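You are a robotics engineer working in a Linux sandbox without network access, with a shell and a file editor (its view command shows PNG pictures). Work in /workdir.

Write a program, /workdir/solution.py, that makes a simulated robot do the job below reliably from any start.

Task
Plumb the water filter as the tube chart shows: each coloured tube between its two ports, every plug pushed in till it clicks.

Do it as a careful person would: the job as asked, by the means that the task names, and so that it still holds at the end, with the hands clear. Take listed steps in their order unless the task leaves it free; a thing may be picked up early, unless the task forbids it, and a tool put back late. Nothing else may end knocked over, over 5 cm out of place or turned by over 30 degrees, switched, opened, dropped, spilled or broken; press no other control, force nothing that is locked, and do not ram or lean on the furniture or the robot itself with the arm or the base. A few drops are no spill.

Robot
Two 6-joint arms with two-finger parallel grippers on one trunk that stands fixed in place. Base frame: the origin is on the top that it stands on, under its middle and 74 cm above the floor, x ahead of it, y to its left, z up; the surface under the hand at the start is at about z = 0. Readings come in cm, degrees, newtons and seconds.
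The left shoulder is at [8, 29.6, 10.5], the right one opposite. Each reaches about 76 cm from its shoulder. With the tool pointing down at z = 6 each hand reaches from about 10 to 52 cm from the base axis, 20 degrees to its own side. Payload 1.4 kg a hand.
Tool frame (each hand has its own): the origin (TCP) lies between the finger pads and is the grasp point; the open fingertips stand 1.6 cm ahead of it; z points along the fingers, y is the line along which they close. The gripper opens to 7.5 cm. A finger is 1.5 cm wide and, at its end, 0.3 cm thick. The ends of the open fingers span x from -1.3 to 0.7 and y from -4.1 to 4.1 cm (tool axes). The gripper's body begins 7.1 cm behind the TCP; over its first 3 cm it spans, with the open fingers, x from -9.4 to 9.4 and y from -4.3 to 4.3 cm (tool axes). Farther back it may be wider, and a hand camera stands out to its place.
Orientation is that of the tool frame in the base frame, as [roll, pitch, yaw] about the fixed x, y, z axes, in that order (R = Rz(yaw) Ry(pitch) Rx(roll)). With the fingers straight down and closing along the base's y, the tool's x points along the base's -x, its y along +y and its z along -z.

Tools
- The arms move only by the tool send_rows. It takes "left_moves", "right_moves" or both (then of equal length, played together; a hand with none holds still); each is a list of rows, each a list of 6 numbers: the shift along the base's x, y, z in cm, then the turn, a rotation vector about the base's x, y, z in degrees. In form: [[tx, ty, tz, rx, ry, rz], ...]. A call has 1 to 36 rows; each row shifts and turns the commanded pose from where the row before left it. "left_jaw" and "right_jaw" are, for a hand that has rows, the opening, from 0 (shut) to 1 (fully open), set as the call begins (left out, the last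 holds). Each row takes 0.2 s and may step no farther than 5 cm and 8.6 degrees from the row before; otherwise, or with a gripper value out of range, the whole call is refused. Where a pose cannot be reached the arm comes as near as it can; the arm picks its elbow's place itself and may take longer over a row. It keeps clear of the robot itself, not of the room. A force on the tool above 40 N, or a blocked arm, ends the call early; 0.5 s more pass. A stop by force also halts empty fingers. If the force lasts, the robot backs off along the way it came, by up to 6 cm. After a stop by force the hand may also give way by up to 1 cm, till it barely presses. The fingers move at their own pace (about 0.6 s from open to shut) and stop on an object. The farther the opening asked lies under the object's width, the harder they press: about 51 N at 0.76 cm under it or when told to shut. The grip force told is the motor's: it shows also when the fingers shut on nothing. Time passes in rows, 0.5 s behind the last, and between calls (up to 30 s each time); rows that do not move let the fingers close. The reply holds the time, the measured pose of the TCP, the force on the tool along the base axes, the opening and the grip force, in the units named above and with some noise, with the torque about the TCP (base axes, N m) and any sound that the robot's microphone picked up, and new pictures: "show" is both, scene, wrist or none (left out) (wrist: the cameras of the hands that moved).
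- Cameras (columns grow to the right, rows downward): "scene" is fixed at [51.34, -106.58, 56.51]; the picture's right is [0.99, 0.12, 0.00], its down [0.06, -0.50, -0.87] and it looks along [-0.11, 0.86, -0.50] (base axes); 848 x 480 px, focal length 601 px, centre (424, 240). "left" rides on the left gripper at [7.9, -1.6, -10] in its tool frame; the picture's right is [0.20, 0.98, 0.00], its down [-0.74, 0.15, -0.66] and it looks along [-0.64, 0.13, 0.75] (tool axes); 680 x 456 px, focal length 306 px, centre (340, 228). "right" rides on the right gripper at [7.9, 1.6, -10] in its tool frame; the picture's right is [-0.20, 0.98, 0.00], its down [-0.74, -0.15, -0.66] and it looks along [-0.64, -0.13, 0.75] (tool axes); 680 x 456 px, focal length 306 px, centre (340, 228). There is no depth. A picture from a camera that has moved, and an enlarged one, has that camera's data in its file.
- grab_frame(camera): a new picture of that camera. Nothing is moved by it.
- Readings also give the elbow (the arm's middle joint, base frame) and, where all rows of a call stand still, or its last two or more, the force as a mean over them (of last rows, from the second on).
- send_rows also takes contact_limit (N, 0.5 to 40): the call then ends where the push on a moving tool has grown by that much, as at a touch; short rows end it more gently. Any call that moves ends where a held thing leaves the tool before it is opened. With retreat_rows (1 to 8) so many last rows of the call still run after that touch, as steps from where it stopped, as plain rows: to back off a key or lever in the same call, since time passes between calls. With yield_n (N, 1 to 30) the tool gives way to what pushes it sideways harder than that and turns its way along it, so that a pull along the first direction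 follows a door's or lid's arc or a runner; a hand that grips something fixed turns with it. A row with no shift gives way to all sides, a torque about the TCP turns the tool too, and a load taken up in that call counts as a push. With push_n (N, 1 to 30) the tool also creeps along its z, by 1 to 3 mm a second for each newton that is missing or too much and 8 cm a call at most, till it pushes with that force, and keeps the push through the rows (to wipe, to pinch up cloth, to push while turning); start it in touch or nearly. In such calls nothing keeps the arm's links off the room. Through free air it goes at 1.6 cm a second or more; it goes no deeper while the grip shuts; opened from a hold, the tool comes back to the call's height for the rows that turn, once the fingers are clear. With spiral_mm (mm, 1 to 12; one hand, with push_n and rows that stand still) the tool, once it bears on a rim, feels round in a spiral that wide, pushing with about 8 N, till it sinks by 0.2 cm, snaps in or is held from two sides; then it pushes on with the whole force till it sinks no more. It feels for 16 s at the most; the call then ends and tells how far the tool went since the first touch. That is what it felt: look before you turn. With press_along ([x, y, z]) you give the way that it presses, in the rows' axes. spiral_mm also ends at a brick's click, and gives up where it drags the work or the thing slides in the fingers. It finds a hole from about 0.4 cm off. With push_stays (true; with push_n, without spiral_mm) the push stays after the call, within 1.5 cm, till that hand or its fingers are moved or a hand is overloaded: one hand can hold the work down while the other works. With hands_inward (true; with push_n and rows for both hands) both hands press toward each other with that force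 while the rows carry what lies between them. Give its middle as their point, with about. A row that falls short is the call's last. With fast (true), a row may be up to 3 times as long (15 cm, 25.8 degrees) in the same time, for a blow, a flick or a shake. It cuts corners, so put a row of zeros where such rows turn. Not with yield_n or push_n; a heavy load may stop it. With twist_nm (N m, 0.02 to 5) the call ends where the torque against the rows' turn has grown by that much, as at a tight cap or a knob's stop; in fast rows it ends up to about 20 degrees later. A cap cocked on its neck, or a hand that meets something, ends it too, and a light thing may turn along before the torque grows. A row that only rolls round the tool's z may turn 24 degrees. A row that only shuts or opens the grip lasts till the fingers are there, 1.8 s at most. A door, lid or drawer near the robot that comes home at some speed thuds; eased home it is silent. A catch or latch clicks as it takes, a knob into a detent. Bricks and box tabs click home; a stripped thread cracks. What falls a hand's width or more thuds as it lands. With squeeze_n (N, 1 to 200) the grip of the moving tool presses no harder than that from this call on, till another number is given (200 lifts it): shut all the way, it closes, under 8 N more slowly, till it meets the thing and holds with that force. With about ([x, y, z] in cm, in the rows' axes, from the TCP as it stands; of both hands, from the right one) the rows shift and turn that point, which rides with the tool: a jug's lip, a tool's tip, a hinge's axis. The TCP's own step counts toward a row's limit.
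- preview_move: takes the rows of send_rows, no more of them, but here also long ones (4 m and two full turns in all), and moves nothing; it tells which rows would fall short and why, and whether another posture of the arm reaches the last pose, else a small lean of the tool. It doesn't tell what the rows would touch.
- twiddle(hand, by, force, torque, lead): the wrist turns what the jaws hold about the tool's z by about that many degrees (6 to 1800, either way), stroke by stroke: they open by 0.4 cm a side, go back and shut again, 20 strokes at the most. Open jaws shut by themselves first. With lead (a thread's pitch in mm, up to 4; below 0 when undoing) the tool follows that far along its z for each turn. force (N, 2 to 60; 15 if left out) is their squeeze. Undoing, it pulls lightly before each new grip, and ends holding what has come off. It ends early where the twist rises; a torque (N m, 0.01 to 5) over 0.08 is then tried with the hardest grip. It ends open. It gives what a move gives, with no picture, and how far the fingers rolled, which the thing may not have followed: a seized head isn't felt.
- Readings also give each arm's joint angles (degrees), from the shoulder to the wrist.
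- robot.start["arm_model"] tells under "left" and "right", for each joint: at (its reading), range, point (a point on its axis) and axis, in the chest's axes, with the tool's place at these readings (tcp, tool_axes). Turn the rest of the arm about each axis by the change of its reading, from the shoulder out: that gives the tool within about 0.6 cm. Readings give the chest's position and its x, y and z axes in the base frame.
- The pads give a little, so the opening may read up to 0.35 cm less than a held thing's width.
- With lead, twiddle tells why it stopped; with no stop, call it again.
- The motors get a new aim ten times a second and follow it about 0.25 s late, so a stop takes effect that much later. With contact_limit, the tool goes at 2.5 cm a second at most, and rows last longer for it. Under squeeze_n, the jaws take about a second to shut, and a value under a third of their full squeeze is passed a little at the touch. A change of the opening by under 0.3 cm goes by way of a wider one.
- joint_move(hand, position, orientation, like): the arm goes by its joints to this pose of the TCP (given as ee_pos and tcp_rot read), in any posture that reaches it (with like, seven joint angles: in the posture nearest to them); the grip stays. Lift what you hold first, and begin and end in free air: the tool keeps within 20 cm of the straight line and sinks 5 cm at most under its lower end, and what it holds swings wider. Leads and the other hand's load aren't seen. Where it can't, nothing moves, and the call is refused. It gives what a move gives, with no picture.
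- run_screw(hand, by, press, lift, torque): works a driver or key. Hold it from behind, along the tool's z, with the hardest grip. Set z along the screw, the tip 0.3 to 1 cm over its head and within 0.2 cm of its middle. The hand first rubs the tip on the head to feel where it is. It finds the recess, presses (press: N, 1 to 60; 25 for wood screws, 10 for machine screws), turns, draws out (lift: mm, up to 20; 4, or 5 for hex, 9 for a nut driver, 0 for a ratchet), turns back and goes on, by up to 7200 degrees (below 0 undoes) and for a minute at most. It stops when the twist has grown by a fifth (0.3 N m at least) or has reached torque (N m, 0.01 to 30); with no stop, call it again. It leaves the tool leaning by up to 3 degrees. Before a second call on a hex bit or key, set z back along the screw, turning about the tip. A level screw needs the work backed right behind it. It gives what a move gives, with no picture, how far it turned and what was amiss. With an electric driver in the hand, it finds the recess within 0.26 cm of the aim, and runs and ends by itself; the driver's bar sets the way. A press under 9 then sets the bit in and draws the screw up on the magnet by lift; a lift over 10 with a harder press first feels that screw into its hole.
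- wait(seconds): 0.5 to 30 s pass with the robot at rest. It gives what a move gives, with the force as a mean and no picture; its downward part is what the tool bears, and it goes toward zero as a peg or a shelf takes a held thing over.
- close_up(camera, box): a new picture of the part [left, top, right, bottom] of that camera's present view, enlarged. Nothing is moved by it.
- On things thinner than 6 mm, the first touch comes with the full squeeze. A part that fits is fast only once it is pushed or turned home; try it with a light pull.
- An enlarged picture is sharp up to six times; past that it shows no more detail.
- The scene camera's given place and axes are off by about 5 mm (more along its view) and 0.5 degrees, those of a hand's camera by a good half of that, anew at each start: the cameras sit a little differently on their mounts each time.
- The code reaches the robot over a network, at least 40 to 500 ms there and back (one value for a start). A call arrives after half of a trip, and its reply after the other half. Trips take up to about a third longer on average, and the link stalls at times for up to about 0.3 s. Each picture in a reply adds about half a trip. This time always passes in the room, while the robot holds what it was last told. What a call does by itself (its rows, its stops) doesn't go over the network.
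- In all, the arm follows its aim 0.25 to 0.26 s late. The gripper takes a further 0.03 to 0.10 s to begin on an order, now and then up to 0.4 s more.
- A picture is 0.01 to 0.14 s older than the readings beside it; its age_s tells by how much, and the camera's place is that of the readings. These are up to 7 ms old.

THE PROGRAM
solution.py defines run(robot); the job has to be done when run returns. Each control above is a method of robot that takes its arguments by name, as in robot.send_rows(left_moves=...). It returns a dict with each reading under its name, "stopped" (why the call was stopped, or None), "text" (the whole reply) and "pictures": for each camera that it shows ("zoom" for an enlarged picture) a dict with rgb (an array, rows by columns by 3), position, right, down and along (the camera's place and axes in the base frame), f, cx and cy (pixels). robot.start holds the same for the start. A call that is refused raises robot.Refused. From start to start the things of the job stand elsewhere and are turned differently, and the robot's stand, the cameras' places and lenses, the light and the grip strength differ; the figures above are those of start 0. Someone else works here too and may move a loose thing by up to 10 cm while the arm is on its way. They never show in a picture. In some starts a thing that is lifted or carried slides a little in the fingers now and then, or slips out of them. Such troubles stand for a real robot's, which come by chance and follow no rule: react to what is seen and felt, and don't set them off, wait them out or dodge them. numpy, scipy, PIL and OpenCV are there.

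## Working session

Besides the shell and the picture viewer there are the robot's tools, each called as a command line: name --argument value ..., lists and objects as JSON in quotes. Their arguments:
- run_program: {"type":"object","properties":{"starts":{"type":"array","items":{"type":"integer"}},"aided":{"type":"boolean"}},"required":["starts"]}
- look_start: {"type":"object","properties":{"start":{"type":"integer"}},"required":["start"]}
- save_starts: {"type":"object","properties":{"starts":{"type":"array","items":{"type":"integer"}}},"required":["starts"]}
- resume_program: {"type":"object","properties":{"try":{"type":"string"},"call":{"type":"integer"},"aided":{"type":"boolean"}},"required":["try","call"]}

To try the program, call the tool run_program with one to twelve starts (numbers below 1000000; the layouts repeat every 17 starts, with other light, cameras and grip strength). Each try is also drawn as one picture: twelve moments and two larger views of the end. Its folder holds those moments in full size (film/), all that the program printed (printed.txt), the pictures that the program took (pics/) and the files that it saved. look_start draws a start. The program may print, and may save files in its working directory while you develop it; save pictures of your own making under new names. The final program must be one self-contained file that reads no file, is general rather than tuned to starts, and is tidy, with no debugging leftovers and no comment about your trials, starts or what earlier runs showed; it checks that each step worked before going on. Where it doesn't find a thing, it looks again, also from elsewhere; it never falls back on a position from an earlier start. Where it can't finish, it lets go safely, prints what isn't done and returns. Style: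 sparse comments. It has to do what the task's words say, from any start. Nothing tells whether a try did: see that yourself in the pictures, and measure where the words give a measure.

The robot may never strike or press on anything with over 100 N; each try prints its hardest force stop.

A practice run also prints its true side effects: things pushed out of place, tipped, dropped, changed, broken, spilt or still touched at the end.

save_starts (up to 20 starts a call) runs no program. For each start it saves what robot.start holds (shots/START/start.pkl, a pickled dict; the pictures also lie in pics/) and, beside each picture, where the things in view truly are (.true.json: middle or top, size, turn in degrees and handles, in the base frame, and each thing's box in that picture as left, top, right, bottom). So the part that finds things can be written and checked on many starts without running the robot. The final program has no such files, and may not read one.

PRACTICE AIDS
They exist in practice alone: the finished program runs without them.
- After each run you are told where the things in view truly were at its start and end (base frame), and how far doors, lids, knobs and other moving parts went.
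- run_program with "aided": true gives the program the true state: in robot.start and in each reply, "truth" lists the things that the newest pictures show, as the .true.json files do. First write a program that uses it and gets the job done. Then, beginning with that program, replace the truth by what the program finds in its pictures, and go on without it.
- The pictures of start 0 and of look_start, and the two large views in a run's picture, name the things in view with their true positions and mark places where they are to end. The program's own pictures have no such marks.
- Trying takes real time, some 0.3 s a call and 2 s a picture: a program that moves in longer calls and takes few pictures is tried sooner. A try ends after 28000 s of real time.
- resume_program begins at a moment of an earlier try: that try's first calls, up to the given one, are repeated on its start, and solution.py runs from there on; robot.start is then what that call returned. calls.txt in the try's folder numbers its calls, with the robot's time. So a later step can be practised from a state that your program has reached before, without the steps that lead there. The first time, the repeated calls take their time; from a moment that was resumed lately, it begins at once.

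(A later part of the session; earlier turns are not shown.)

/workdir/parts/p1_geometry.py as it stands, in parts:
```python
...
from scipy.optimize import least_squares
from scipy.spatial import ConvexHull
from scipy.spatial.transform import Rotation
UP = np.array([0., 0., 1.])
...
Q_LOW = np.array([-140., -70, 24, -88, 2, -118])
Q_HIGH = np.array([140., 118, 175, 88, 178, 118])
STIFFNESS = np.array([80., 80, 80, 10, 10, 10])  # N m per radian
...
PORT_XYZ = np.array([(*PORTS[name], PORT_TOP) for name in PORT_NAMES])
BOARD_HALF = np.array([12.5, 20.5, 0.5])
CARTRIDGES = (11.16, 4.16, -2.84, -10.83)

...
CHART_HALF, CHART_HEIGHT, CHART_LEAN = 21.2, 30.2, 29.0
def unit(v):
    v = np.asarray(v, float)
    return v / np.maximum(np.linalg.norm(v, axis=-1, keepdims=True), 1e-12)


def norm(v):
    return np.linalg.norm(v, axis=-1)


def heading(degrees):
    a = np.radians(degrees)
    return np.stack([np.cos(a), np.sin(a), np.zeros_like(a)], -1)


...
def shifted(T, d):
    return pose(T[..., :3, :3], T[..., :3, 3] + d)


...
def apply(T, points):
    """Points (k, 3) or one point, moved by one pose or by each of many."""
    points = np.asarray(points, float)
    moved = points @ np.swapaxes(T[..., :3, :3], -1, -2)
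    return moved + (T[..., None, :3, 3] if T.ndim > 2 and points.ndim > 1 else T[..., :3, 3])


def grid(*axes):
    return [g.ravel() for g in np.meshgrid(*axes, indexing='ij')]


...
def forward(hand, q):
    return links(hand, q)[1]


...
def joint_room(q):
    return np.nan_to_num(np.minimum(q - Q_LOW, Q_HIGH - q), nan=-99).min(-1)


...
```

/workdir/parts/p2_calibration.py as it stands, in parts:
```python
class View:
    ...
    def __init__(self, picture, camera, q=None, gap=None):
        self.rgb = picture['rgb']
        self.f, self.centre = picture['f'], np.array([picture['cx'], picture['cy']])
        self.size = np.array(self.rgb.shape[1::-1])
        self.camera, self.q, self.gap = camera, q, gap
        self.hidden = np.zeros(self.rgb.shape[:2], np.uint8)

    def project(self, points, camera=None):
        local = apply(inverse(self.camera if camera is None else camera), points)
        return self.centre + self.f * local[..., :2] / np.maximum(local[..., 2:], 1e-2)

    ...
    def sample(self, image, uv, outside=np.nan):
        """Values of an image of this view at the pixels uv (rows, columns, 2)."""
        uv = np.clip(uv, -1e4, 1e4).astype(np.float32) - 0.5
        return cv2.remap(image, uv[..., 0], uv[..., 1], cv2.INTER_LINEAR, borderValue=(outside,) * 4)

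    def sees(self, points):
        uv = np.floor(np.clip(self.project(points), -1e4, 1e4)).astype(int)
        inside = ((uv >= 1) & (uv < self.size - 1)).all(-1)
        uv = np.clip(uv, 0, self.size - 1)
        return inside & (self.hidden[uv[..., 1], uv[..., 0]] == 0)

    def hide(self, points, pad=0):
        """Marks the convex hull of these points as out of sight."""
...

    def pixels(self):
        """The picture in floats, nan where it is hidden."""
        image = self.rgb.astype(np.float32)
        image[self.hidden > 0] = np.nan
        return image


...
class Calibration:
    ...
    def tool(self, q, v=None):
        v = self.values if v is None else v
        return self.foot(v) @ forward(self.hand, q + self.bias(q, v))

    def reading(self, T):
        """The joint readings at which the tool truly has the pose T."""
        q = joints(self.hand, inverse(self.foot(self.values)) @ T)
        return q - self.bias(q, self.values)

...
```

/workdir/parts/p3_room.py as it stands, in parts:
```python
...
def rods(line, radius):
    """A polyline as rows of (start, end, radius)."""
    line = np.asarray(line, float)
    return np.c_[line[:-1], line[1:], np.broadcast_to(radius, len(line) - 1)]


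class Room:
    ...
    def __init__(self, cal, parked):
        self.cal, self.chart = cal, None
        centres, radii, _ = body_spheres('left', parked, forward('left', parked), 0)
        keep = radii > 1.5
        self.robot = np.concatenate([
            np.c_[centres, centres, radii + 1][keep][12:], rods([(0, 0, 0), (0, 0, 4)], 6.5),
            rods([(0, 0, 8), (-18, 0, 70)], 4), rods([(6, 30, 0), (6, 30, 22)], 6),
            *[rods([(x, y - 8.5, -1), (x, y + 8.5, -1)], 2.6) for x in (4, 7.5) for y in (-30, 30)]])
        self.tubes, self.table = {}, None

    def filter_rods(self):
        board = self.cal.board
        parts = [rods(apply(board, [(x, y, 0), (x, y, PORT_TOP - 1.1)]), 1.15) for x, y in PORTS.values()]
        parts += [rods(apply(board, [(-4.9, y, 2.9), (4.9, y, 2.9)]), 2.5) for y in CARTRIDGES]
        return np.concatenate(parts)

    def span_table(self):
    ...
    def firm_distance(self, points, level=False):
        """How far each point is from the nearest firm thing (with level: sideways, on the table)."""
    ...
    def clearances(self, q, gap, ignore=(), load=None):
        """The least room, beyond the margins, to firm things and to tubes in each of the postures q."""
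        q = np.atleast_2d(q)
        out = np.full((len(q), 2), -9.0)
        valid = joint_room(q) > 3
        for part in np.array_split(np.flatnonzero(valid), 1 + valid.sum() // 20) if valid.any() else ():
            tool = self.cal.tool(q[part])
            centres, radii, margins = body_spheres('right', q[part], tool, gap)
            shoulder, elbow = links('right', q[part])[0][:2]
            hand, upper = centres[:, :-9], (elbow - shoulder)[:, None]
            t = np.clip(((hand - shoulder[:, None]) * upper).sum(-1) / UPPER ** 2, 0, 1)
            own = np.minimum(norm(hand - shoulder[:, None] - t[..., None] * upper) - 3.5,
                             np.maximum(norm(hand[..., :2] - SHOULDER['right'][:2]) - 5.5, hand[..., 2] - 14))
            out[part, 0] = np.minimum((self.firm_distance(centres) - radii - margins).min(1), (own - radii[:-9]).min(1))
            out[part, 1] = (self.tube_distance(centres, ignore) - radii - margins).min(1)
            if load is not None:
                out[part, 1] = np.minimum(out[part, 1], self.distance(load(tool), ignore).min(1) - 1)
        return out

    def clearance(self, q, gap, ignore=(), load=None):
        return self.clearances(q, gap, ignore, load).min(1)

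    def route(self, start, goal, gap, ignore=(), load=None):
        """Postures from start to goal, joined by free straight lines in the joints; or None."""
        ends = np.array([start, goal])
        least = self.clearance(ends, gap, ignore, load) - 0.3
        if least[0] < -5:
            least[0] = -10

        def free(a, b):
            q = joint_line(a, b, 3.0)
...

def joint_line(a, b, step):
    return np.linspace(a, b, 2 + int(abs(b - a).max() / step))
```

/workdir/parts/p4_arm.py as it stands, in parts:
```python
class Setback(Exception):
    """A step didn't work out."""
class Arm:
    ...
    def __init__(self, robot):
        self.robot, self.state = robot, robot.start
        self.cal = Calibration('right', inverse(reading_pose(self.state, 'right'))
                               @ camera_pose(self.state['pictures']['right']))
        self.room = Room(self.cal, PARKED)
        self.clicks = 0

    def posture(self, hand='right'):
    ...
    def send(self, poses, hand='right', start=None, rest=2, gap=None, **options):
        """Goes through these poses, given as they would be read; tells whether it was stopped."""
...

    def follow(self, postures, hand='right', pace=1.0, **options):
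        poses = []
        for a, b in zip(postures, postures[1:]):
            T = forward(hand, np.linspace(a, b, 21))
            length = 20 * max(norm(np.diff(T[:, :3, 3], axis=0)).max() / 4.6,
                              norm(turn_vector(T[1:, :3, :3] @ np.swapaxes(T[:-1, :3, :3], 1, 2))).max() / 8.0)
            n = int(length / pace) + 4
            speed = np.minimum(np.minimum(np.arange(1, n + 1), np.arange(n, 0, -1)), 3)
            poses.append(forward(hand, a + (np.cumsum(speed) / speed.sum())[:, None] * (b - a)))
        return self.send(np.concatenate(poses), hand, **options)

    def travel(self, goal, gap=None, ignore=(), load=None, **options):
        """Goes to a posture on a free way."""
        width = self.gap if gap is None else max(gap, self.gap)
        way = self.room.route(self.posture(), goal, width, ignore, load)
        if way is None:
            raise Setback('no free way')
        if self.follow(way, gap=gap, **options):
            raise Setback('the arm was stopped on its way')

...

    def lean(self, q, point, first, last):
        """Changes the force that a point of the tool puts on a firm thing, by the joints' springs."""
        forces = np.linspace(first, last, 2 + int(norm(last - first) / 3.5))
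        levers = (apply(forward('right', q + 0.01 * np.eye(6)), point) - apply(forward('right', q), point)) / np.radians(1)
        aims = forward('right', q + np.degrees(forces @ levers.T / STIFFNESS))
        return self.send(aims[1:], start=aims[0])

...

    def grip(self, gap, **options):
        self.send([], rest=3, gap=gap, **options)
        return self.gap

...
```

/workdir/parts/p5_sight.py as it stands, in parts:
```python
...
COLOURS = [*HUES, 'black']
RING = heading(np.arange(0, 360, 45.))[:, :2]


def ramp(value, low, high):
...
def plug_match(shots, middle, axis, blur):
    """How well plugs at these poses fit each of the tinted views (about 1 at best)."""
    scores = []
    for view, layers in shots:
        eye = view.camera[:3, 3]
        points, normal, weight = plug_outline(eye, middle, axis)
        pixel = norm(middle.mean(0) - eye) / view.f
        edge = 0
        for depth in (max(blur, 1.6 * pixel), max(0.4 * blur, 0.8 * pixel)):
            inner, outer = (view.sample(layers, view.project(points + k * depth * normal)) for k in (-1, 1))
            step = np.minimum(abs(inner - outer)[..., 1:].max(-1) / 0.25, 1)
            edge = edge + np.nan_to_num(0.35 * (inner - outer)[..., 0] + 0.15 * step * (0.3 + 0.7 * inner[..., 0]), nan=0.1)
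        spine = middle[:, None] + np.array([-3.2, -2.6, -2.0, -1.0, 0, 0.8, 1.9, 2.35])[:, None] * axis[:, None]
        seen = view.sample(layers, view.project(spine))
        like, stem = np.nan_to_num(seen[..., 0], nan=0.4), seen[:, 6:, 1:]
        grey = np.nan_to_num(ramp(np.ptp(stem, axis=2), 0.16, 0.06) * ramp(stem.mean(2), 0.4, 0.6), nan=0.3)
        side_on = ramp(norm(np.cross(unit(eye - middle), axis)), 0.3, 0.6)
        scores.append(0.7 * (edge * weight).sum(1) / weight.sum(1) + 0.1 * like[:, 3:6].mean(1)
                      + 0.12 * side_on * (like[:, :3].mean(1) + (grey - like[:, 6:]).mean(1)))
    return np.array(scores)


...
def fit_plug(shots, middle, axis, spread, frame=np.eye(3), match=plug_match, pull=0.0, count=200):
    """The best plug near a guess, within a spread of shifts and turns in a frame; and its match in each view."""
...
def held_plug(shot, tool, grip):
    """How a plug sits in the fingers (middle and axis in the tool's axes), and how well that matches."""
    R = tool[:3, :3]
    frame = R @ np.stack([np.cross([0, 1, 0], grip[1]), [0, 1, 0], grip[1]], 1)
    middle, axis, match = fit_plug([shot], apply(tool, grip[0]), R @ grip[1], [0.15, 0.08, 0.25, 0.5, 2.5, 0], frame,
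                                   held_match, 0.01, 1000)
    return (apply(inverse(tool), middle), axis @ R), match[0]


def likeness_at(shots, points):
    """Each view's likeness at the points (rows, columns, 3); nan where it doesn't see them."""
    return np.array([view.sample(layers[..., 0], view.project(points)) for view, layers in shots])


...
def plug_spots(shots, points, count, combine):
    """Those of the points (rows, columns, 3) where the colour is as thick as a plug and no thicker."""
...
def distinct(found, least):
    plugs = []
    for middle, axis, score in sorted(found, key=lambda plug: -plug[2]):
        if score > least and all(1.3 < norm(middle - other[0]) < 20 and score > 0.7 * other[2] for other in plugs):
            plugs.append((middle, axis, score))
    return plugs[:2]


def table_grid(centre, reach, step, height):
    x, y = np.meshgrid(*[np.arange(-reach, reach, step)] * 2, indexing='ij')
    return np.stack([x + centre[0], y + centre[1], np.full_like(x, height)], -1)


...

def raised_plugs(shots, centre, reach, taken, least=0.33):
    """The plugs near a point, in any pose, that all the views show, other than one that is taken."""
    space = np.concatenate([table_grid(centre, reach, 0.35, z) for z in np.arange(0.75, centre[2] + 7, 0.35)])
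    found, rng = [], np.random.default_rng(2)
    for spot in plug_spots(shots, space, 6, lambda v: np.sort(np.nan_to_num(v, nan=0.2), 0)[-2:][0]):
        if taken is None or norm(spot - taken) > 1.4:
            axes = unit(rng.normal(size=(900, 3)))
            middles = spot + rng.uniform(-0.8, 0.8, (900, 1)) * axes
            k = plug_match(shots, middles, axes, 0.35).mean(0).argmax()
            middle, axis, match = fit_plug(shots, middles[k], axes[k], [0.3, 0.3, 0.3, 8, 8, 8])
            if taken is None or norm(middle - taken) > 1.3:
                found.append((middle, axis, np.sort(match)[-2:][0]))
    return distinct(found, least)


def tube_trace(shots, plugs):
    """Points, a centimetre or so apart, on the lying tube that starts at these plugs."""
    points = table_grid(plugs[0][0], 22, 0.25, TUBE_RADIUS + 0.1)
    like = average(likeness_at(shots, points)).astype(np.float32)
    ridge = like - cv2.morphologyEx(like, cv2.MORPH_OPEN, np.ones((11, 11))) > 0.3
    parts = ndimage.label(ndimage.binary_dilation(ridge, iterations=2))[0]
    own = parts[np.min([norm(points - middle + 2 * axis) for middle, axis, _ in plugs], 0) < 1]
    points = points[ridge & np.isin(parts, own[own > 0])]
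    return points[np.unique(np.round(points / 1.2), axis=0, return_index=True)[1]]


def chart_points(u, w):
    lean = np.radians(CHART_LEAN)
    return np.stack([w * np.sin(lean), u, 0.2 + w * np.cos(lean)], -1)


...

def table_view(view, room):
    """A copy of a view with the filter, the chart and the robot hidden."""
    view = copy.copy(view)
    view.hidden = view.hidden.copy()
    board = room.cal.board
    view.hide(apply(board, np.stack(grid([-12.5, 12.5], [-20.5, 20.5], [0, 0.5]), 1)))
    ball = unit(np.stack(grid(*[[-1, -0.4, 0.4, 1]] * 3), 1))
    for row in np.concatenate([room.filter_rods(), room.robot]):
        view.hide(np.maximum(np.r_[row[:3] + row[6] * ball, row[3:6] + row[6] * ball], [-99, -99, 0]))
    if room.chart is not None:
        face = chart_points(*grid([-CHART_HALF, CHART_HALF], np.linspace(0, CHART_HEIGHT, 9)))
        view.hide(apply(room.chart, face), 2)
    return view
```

View /workdir/pics/a.png

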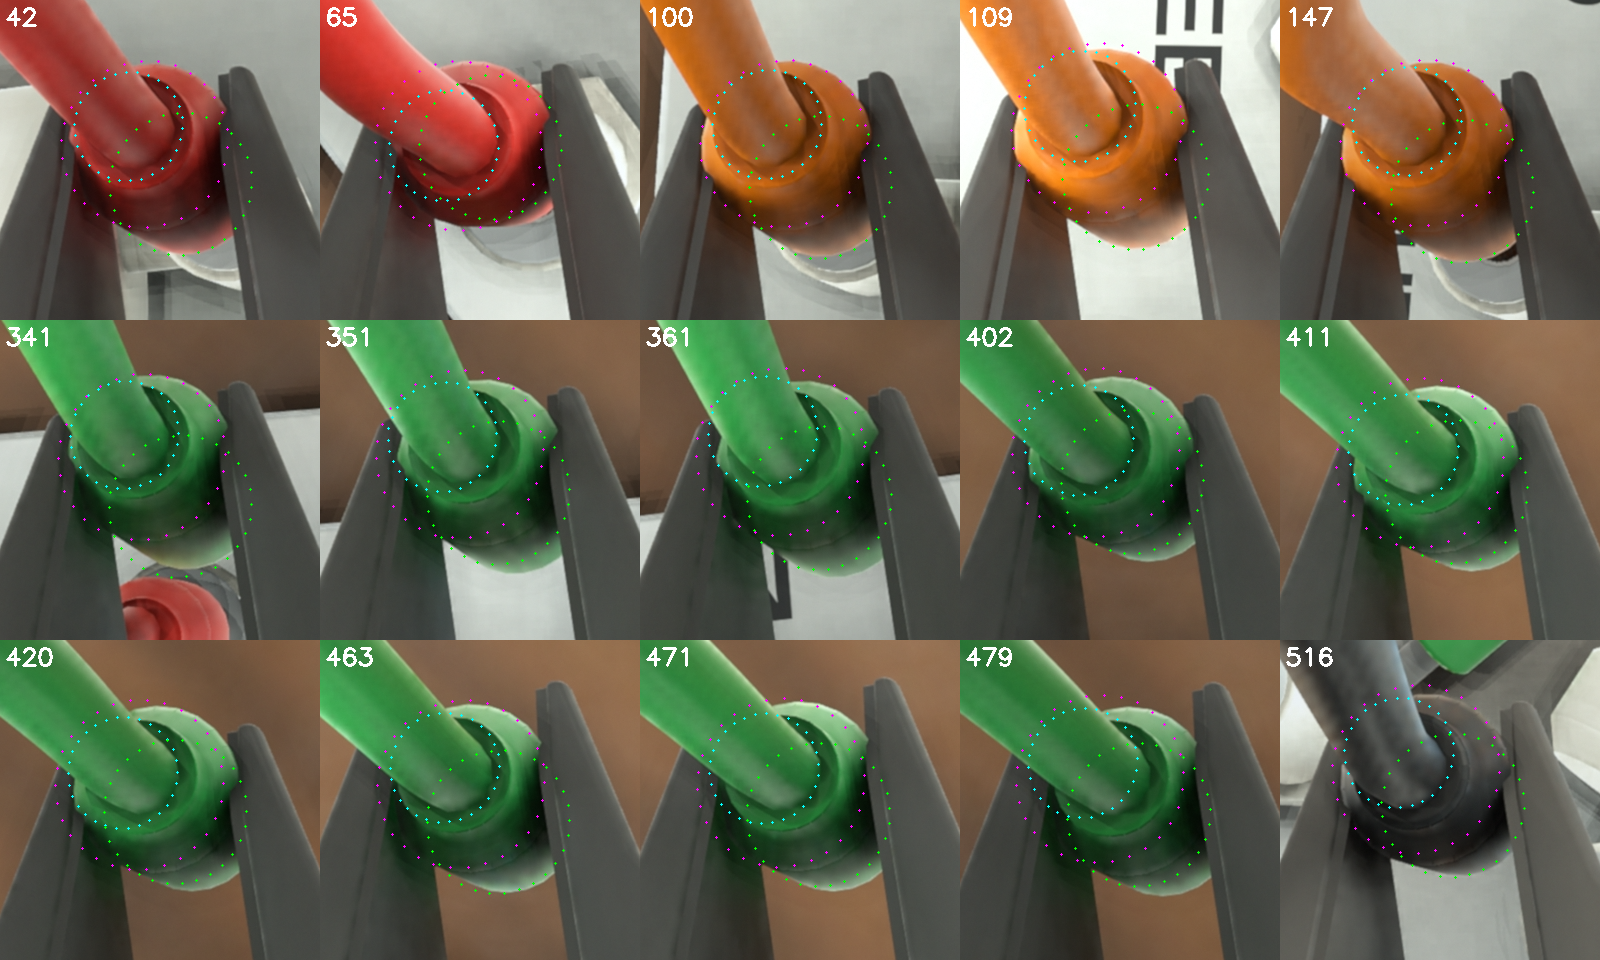

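```bash
cd /workdir; cp -r parts /workdir/dev/parts_v1; python3 - <<'E'
import re
def sub(path, old, new, count=1):
    s=open(path).read(); assert old in s,(path,old[:60]); open(path,'w').write(s.replace(old,new,count))
def cut(path, a, b, new):
    s=open(path).read(); i=s.index(a); j=s.index(b,i) if b else len(s); open(path,'w').write(s[:i]+new+s[j:])
P1,P2,P3,P4,P5,P6,P7=['parts/'+n for n in ('p1_geometry.py','p2_calibration.py','p3_room.py','p4_arm.py','p5_sight.py','p6_plan.py','p7_job.py')]
sub(P1,"from scipy.spatial import ConvexHull","from scipy.sparse.csgraph import dijkstra\nfrom scipy.spatial import ConvexHull")
sub(P1,"CARTRIDGES = (11.16, 4.16, -2.84, -10.83)","CARTRIDGES = np.array([11.16, 4.16, -2.84, -10.83])\nCARTRIDGE_TOP = 5.3")

# ---- room
sub(P3,"        self.tubes, self.table = {}, None\n","        self.tubes, self.plugged, self.table = {}, set(), None\n")
sub(P3,"""for y in CARTRIDGES]
        return""","""for y in CARTRIDGES]
        parts += [rods(apply(board, PORT_XYZ[k] + [[0, 0, 0], [0, 0, 2.2]]), 0.85) for k in self.plugged]
        return""")
sub(P3,"valid = joint_room(q) > 3","valid = np.isfinite(q).all(1)")
cut(P3,"    def route(self","def joint_line",'''    def waypoints(self, ends):
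        """Postures over the two ends of a way, and others scattered between them."""
        up, back = grid([5., 11, 18], [0., 7])
        tools = self.cal.tool(ends)[:, None]
        raised = self.cal.reading(shifted(tools, up[:, None] * UP - back[:, None] * tools[..., :3, 2] * [1, 1, 0]))
        rng = np.random.default_rng(0)
        mix = np.clip(rng.choice([0, 0.5, 1], (160, 1)) + rng.normal(0, 0.25, (160, 6)), 0, 1)
        scattered = ends[0] + mix * (ends[1] - ends[0]) + rng.normal([0, -14, -8, 0, 0, 0], [12, 15, 15, 15, 15, 15], (160, 6))
        return np.clip(np.r_[raised.reshape(-1, 6), scattered], Q_LOW + 5, Q_HIGH - 5)

    def route(self, start, goal, gap, load=None):
        """Postures from start to goal, joined by free straight lines in the joints; or None."""
        ends, marks = np.array([start, goal]), [(0, 0, 1), (8.6, 1.6, -11), (-9, 0, -6)]
        least, places = self.clearance(ends, gap, (), load) - 0.3, apply(self.cal.tool(ends), marks)

        def free(q):
            away = norm(apply(self.cal.tool(q), marks)[:, None] - places).max(2)
            return self.clearance(q, gap, (), load) >= np.minimum(2.0, (least + 0.2 * np.maximum(away - 3, 0)).min(1))

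        def joined(a, b):
            q = joint_line(a, b, 2.5)
            return all(free(q[k::4]).all() for k in (2, 0, 1, 3) if k < len(q))

        if joined(start, goal):
            return ends
        nodes = self.waypoints(ends)
        nodes = nodes[np.isfinite(nodes).all(1)]
        nodes = np.r_[ends, nodes[free(nodes)]]
        cost, tried = norm((nodes[:, None] - nodes) * [1.3, 1.5, 1.5, 1, 1, 1]) + 12, set()
        for _ in range(400):
            length, before = dijkstra(cost, indices=1, return_predecessors=True)
            if np.isinf(length[0]):
                break
            way = [0]
            while way[-1] != 1:
                way.append(before[way[-1]])
            for a, b in zip(way, way[1:]):
                if (a, b) not in tried and not joined(nodes[a], nodes[b]):
                    cost[a, b] = cost[b, a] = 0
                    break
                tried.add((a, b))
            else:
                return nodes[way]
        return None


''')

# ---- arm
sub(P4,"def travel(self, goal, gap=None, ignore=(), load=None, **options):","def travel(self, goal, gap=None, load=None):")
sub(P4,"goal, width, ignore, load)","goal, width, load)")
sub(P4,"if self.follow(way, gap=gap, **options):","if self.follow(way, gap=gap):")
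sub(P4,"def follow(self, postures, hand='right', pace=1.0, **options):","def follow(self, postures, hand='right', **options):")
sub(P4,"int(length / pace) + 4","int(length) + 4")
sub(P4,"        self.clicks = 0\n","        self.clicks, self.aim = 0, None\n")
cut(P4,"    def lean(self","    def grip(",'''    def press(self, point, *stages):
        """Goes through stages (pose, upward force, rows), bearing with a point of the tool on a firm thing.

        The force comes from the joints' springs. Each call goes on from the aim of the one before;
        a first stage of no rows sets that aim.
        """
        aims = [self.aim]
        for T, force, rows in stages:
            q = self.cal.reading(T)
            levers = (apply(forward('right', q + 0.01 * np.eye(6)), point) - apply(forward('right', q), point))[:, 2]
            aim = q + np.degrees(force * levers / np.radians(1) / STIFFNESS)
            aims = aims + list(np.linspace(aims[-1], aim, rows + 1)[1:]) if rows else [aim]
        self.aim, aims = aims[-1], forward('right', np.array(aims))
        if self.send(aims[1:], start=aims[0]):
            raise Setback('the hand was stopped at a port')

    def back_off(self):
        """Takes a short step to where the hand has room."""
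        here = self.tool
        steps = np.array([back * here[:3, k] + up * UP for k in (0, 2) for back in (0, -3, -6) for up in (0, 3, 6)]
                         + [back * unit(here[:3, 2] * [1, 1, 0]) + up * UP for back in (-4, -8) for up in (1, 4)])
        q = self.cal.reading(shifted(here, np.linspace(0.25, 1, 4)[:, None] * steps[:, None]))
        room = self.room.clearance(q.reshape(-1, 6), self.gap).reshape(-1, 4)
        rating = np.minimum(room[:, -1], 2) + np.minimum(room, 0).mean(1) - 0.05 * norm(steps)
        best = np.where(joint_room(q).min(1) > -2, rating, -99).argmax()
        if best:
            self.send(forward('right', q[best]))

''')

# ---- sight
sub(P2,"""    def pixels(self):""","""    def on_level(self, uv, height):
        ray, eye = self.ray(uv), self.camera[:3, 3]
        return eye + ray * (height - eye[2]) / ray[..., 2:]

    def pixels(self):""")
sub(P2,"        self.hidden = np.zeros(self.rgb.shape[:2], np.uint8)\n","        self.hidden = np.zeros(self.rgb.shape[:2], np.uint8)\n        self.depth = None  # how far off the known things are that each pixel shows\n")
sub(P2,"""    def sees(self""","""    def sample_at(self, image, points):
        \"\"\"The like at points in space; nan where they lie behind a known thing.\"\"\"
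        uv = self.project(points)
        values = self.sample(image, uv)
        if self.depth is not None:
            values[self.sample(self.depth, uv, 999) < norm(points - self.camera[:3, 3])] = np.nan
        return values

    def sees(self""")
sub(P5,"""(view.sample(layers, view.project(points + k * depth * normal)) for k""","""(view.sample_at(layers, points + k * depth * normal) for k""")
sub(P5,"seen = view.sample(layers, view.project(spine))","seen = view.sample_at(layers, spine)")
sub(P5,"view.sample(layers[..., 0], view.project(points)) for view","view.sample_at(layers[..., 0], points) for view")
sub(P5,"[0.15, 0.08, 0.25, 0.5, 2.5, 0]","[0.18, 0.04, 0.03, 1.0, 3.5, 0]")
cut(P5,"def raised_plugs","def tube_trace",'''def raised_plugs(shots, room, centre, reach, hanging):
    """The loose plugs near a point, in any pose, that two views or more show."""
    space = np.concatenate([table_grid(centre, reach, 0.35, z) for z in np.arange(0.75, centre[2] + 7, 0.35)])
    found, rng = [], np.random.default_rng(2)

    def fits(middles, axes):
        inside = room.firm_distance(middles[:, None] + np.array([-1, 0.8, 2.2])[:, None] * axes[:, None]) - [0.4, 0.4, -0.2]
        return np.minimum(inside.min(1), 0) + 0.1 * hanging * (-axes[:, 2] - 1)

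    for spot in plug_spots(shots, space, 6, lambda v: np.sort(np.nan_to_num(v, nan=0.3), 0)[-2:][0]):
        axes = unit(rng.normal(size=(900, 3)) - hanging * UP)
        middles = spot + rng.uniform(-1, 1, (900, 1)) * axes
        k = (plug_match(shots, middles, axes, 0.35).mean(0) + 0.5 * fits(middles, axes)).argmax()
        middle, axis, match = fit_plug(shots, middles[k], axes[k], [0.3, 0.3, 0.3, 8, 8, 8])
        found.append((middle, axis, np.sort(match)[-2:][0] + 0.5 * fits(middle[None], axis[None])[0]))
    return distinct(found, 0.33)


''')
cut(P5,"def table_view",None,'''def filter_view(view, room):
    """A copy of a view that knows what the filter covers, with the plugs that are in place hidden."""
    view, eye = copy.copy(view), view.camera[:3, 3]
    view.hidden, view.depth = view.hidden.copy(), np.full(view.hidden.shape, 999, np.float32)
    balls = np.concatenate([np.c_[np.linspace(row[:3], row[3:6], 12), np.full(12, row[6] - 0.1)] for row in room.filter_rods()])
    for ball in balls[np.argsort(-norm(balls[:, :3] - eye))]:
        if (ball[:3] - eye) @ view.camera[:3, 2] > 2 * ball[3]:
            hull = cv2.convexHull(view.project(ball[:3] + ball[3] * BALL).astype(np.int32))
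            cv2.fillConvexPoly(view.depth, hull, float(norm(ball[:3] - eye)))
    for k in room.plugged:
        seat = apply(room.cal.board, PORT_XYZ[k])
        view.hide(np.r_[seat + 0.5 * UP + 0.95 * BALL, seat + 2.4 * UP + 0.9 * BALL])
    return view


def table_view(view, room):
    """A copy of a view with the filter, the chart and the robot hidden."""
    view = copy.copy(view)
    view.hidden = view.hidden.copy()
    view.hide(apply(room.cal.board, np.stack(grid([-12.5, 12.5], [-20.5, 20.5], [0, 0.5]), 1)))
    for row in np.concatenate([room.filter_rods(), room.robot]):
        view.hide(np.maximum(np.r_[row[:3] + row[6] * BALL, row[3:6] + row[6] * BALL], [-99, -99, 0]))
    if room.chart is not None:
        face = chart_points(*grid([-CHART_HALF, CHART_HALF], np.linspace(0, CHART_HEIGHT, 9)))
        view.hide(apply(room.chart, face), 2)
    return view


''')
sub(P5,"RING = heading(np.arange(0, 360, 45.))[:, :2]\n","RING = heading(np.arange(0, 360, 45.))[:, :2]\nBALL = unit(np.stack(grid(*[[-1, -0.4, 0.4, 1]] * 3), 1))\n")
E
tail -c 200 parts/p6_plan.py | cat -A | tail -4; tail -c 100 parts/p5_sight.py | cat -A | tail -4
```

```text
                return q[part[good.argmax()]]$
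    raise Setback('no place to look from')$
$
$
        view.hide(apply(room.chart, face), 2)$
    return view$
$
$
```

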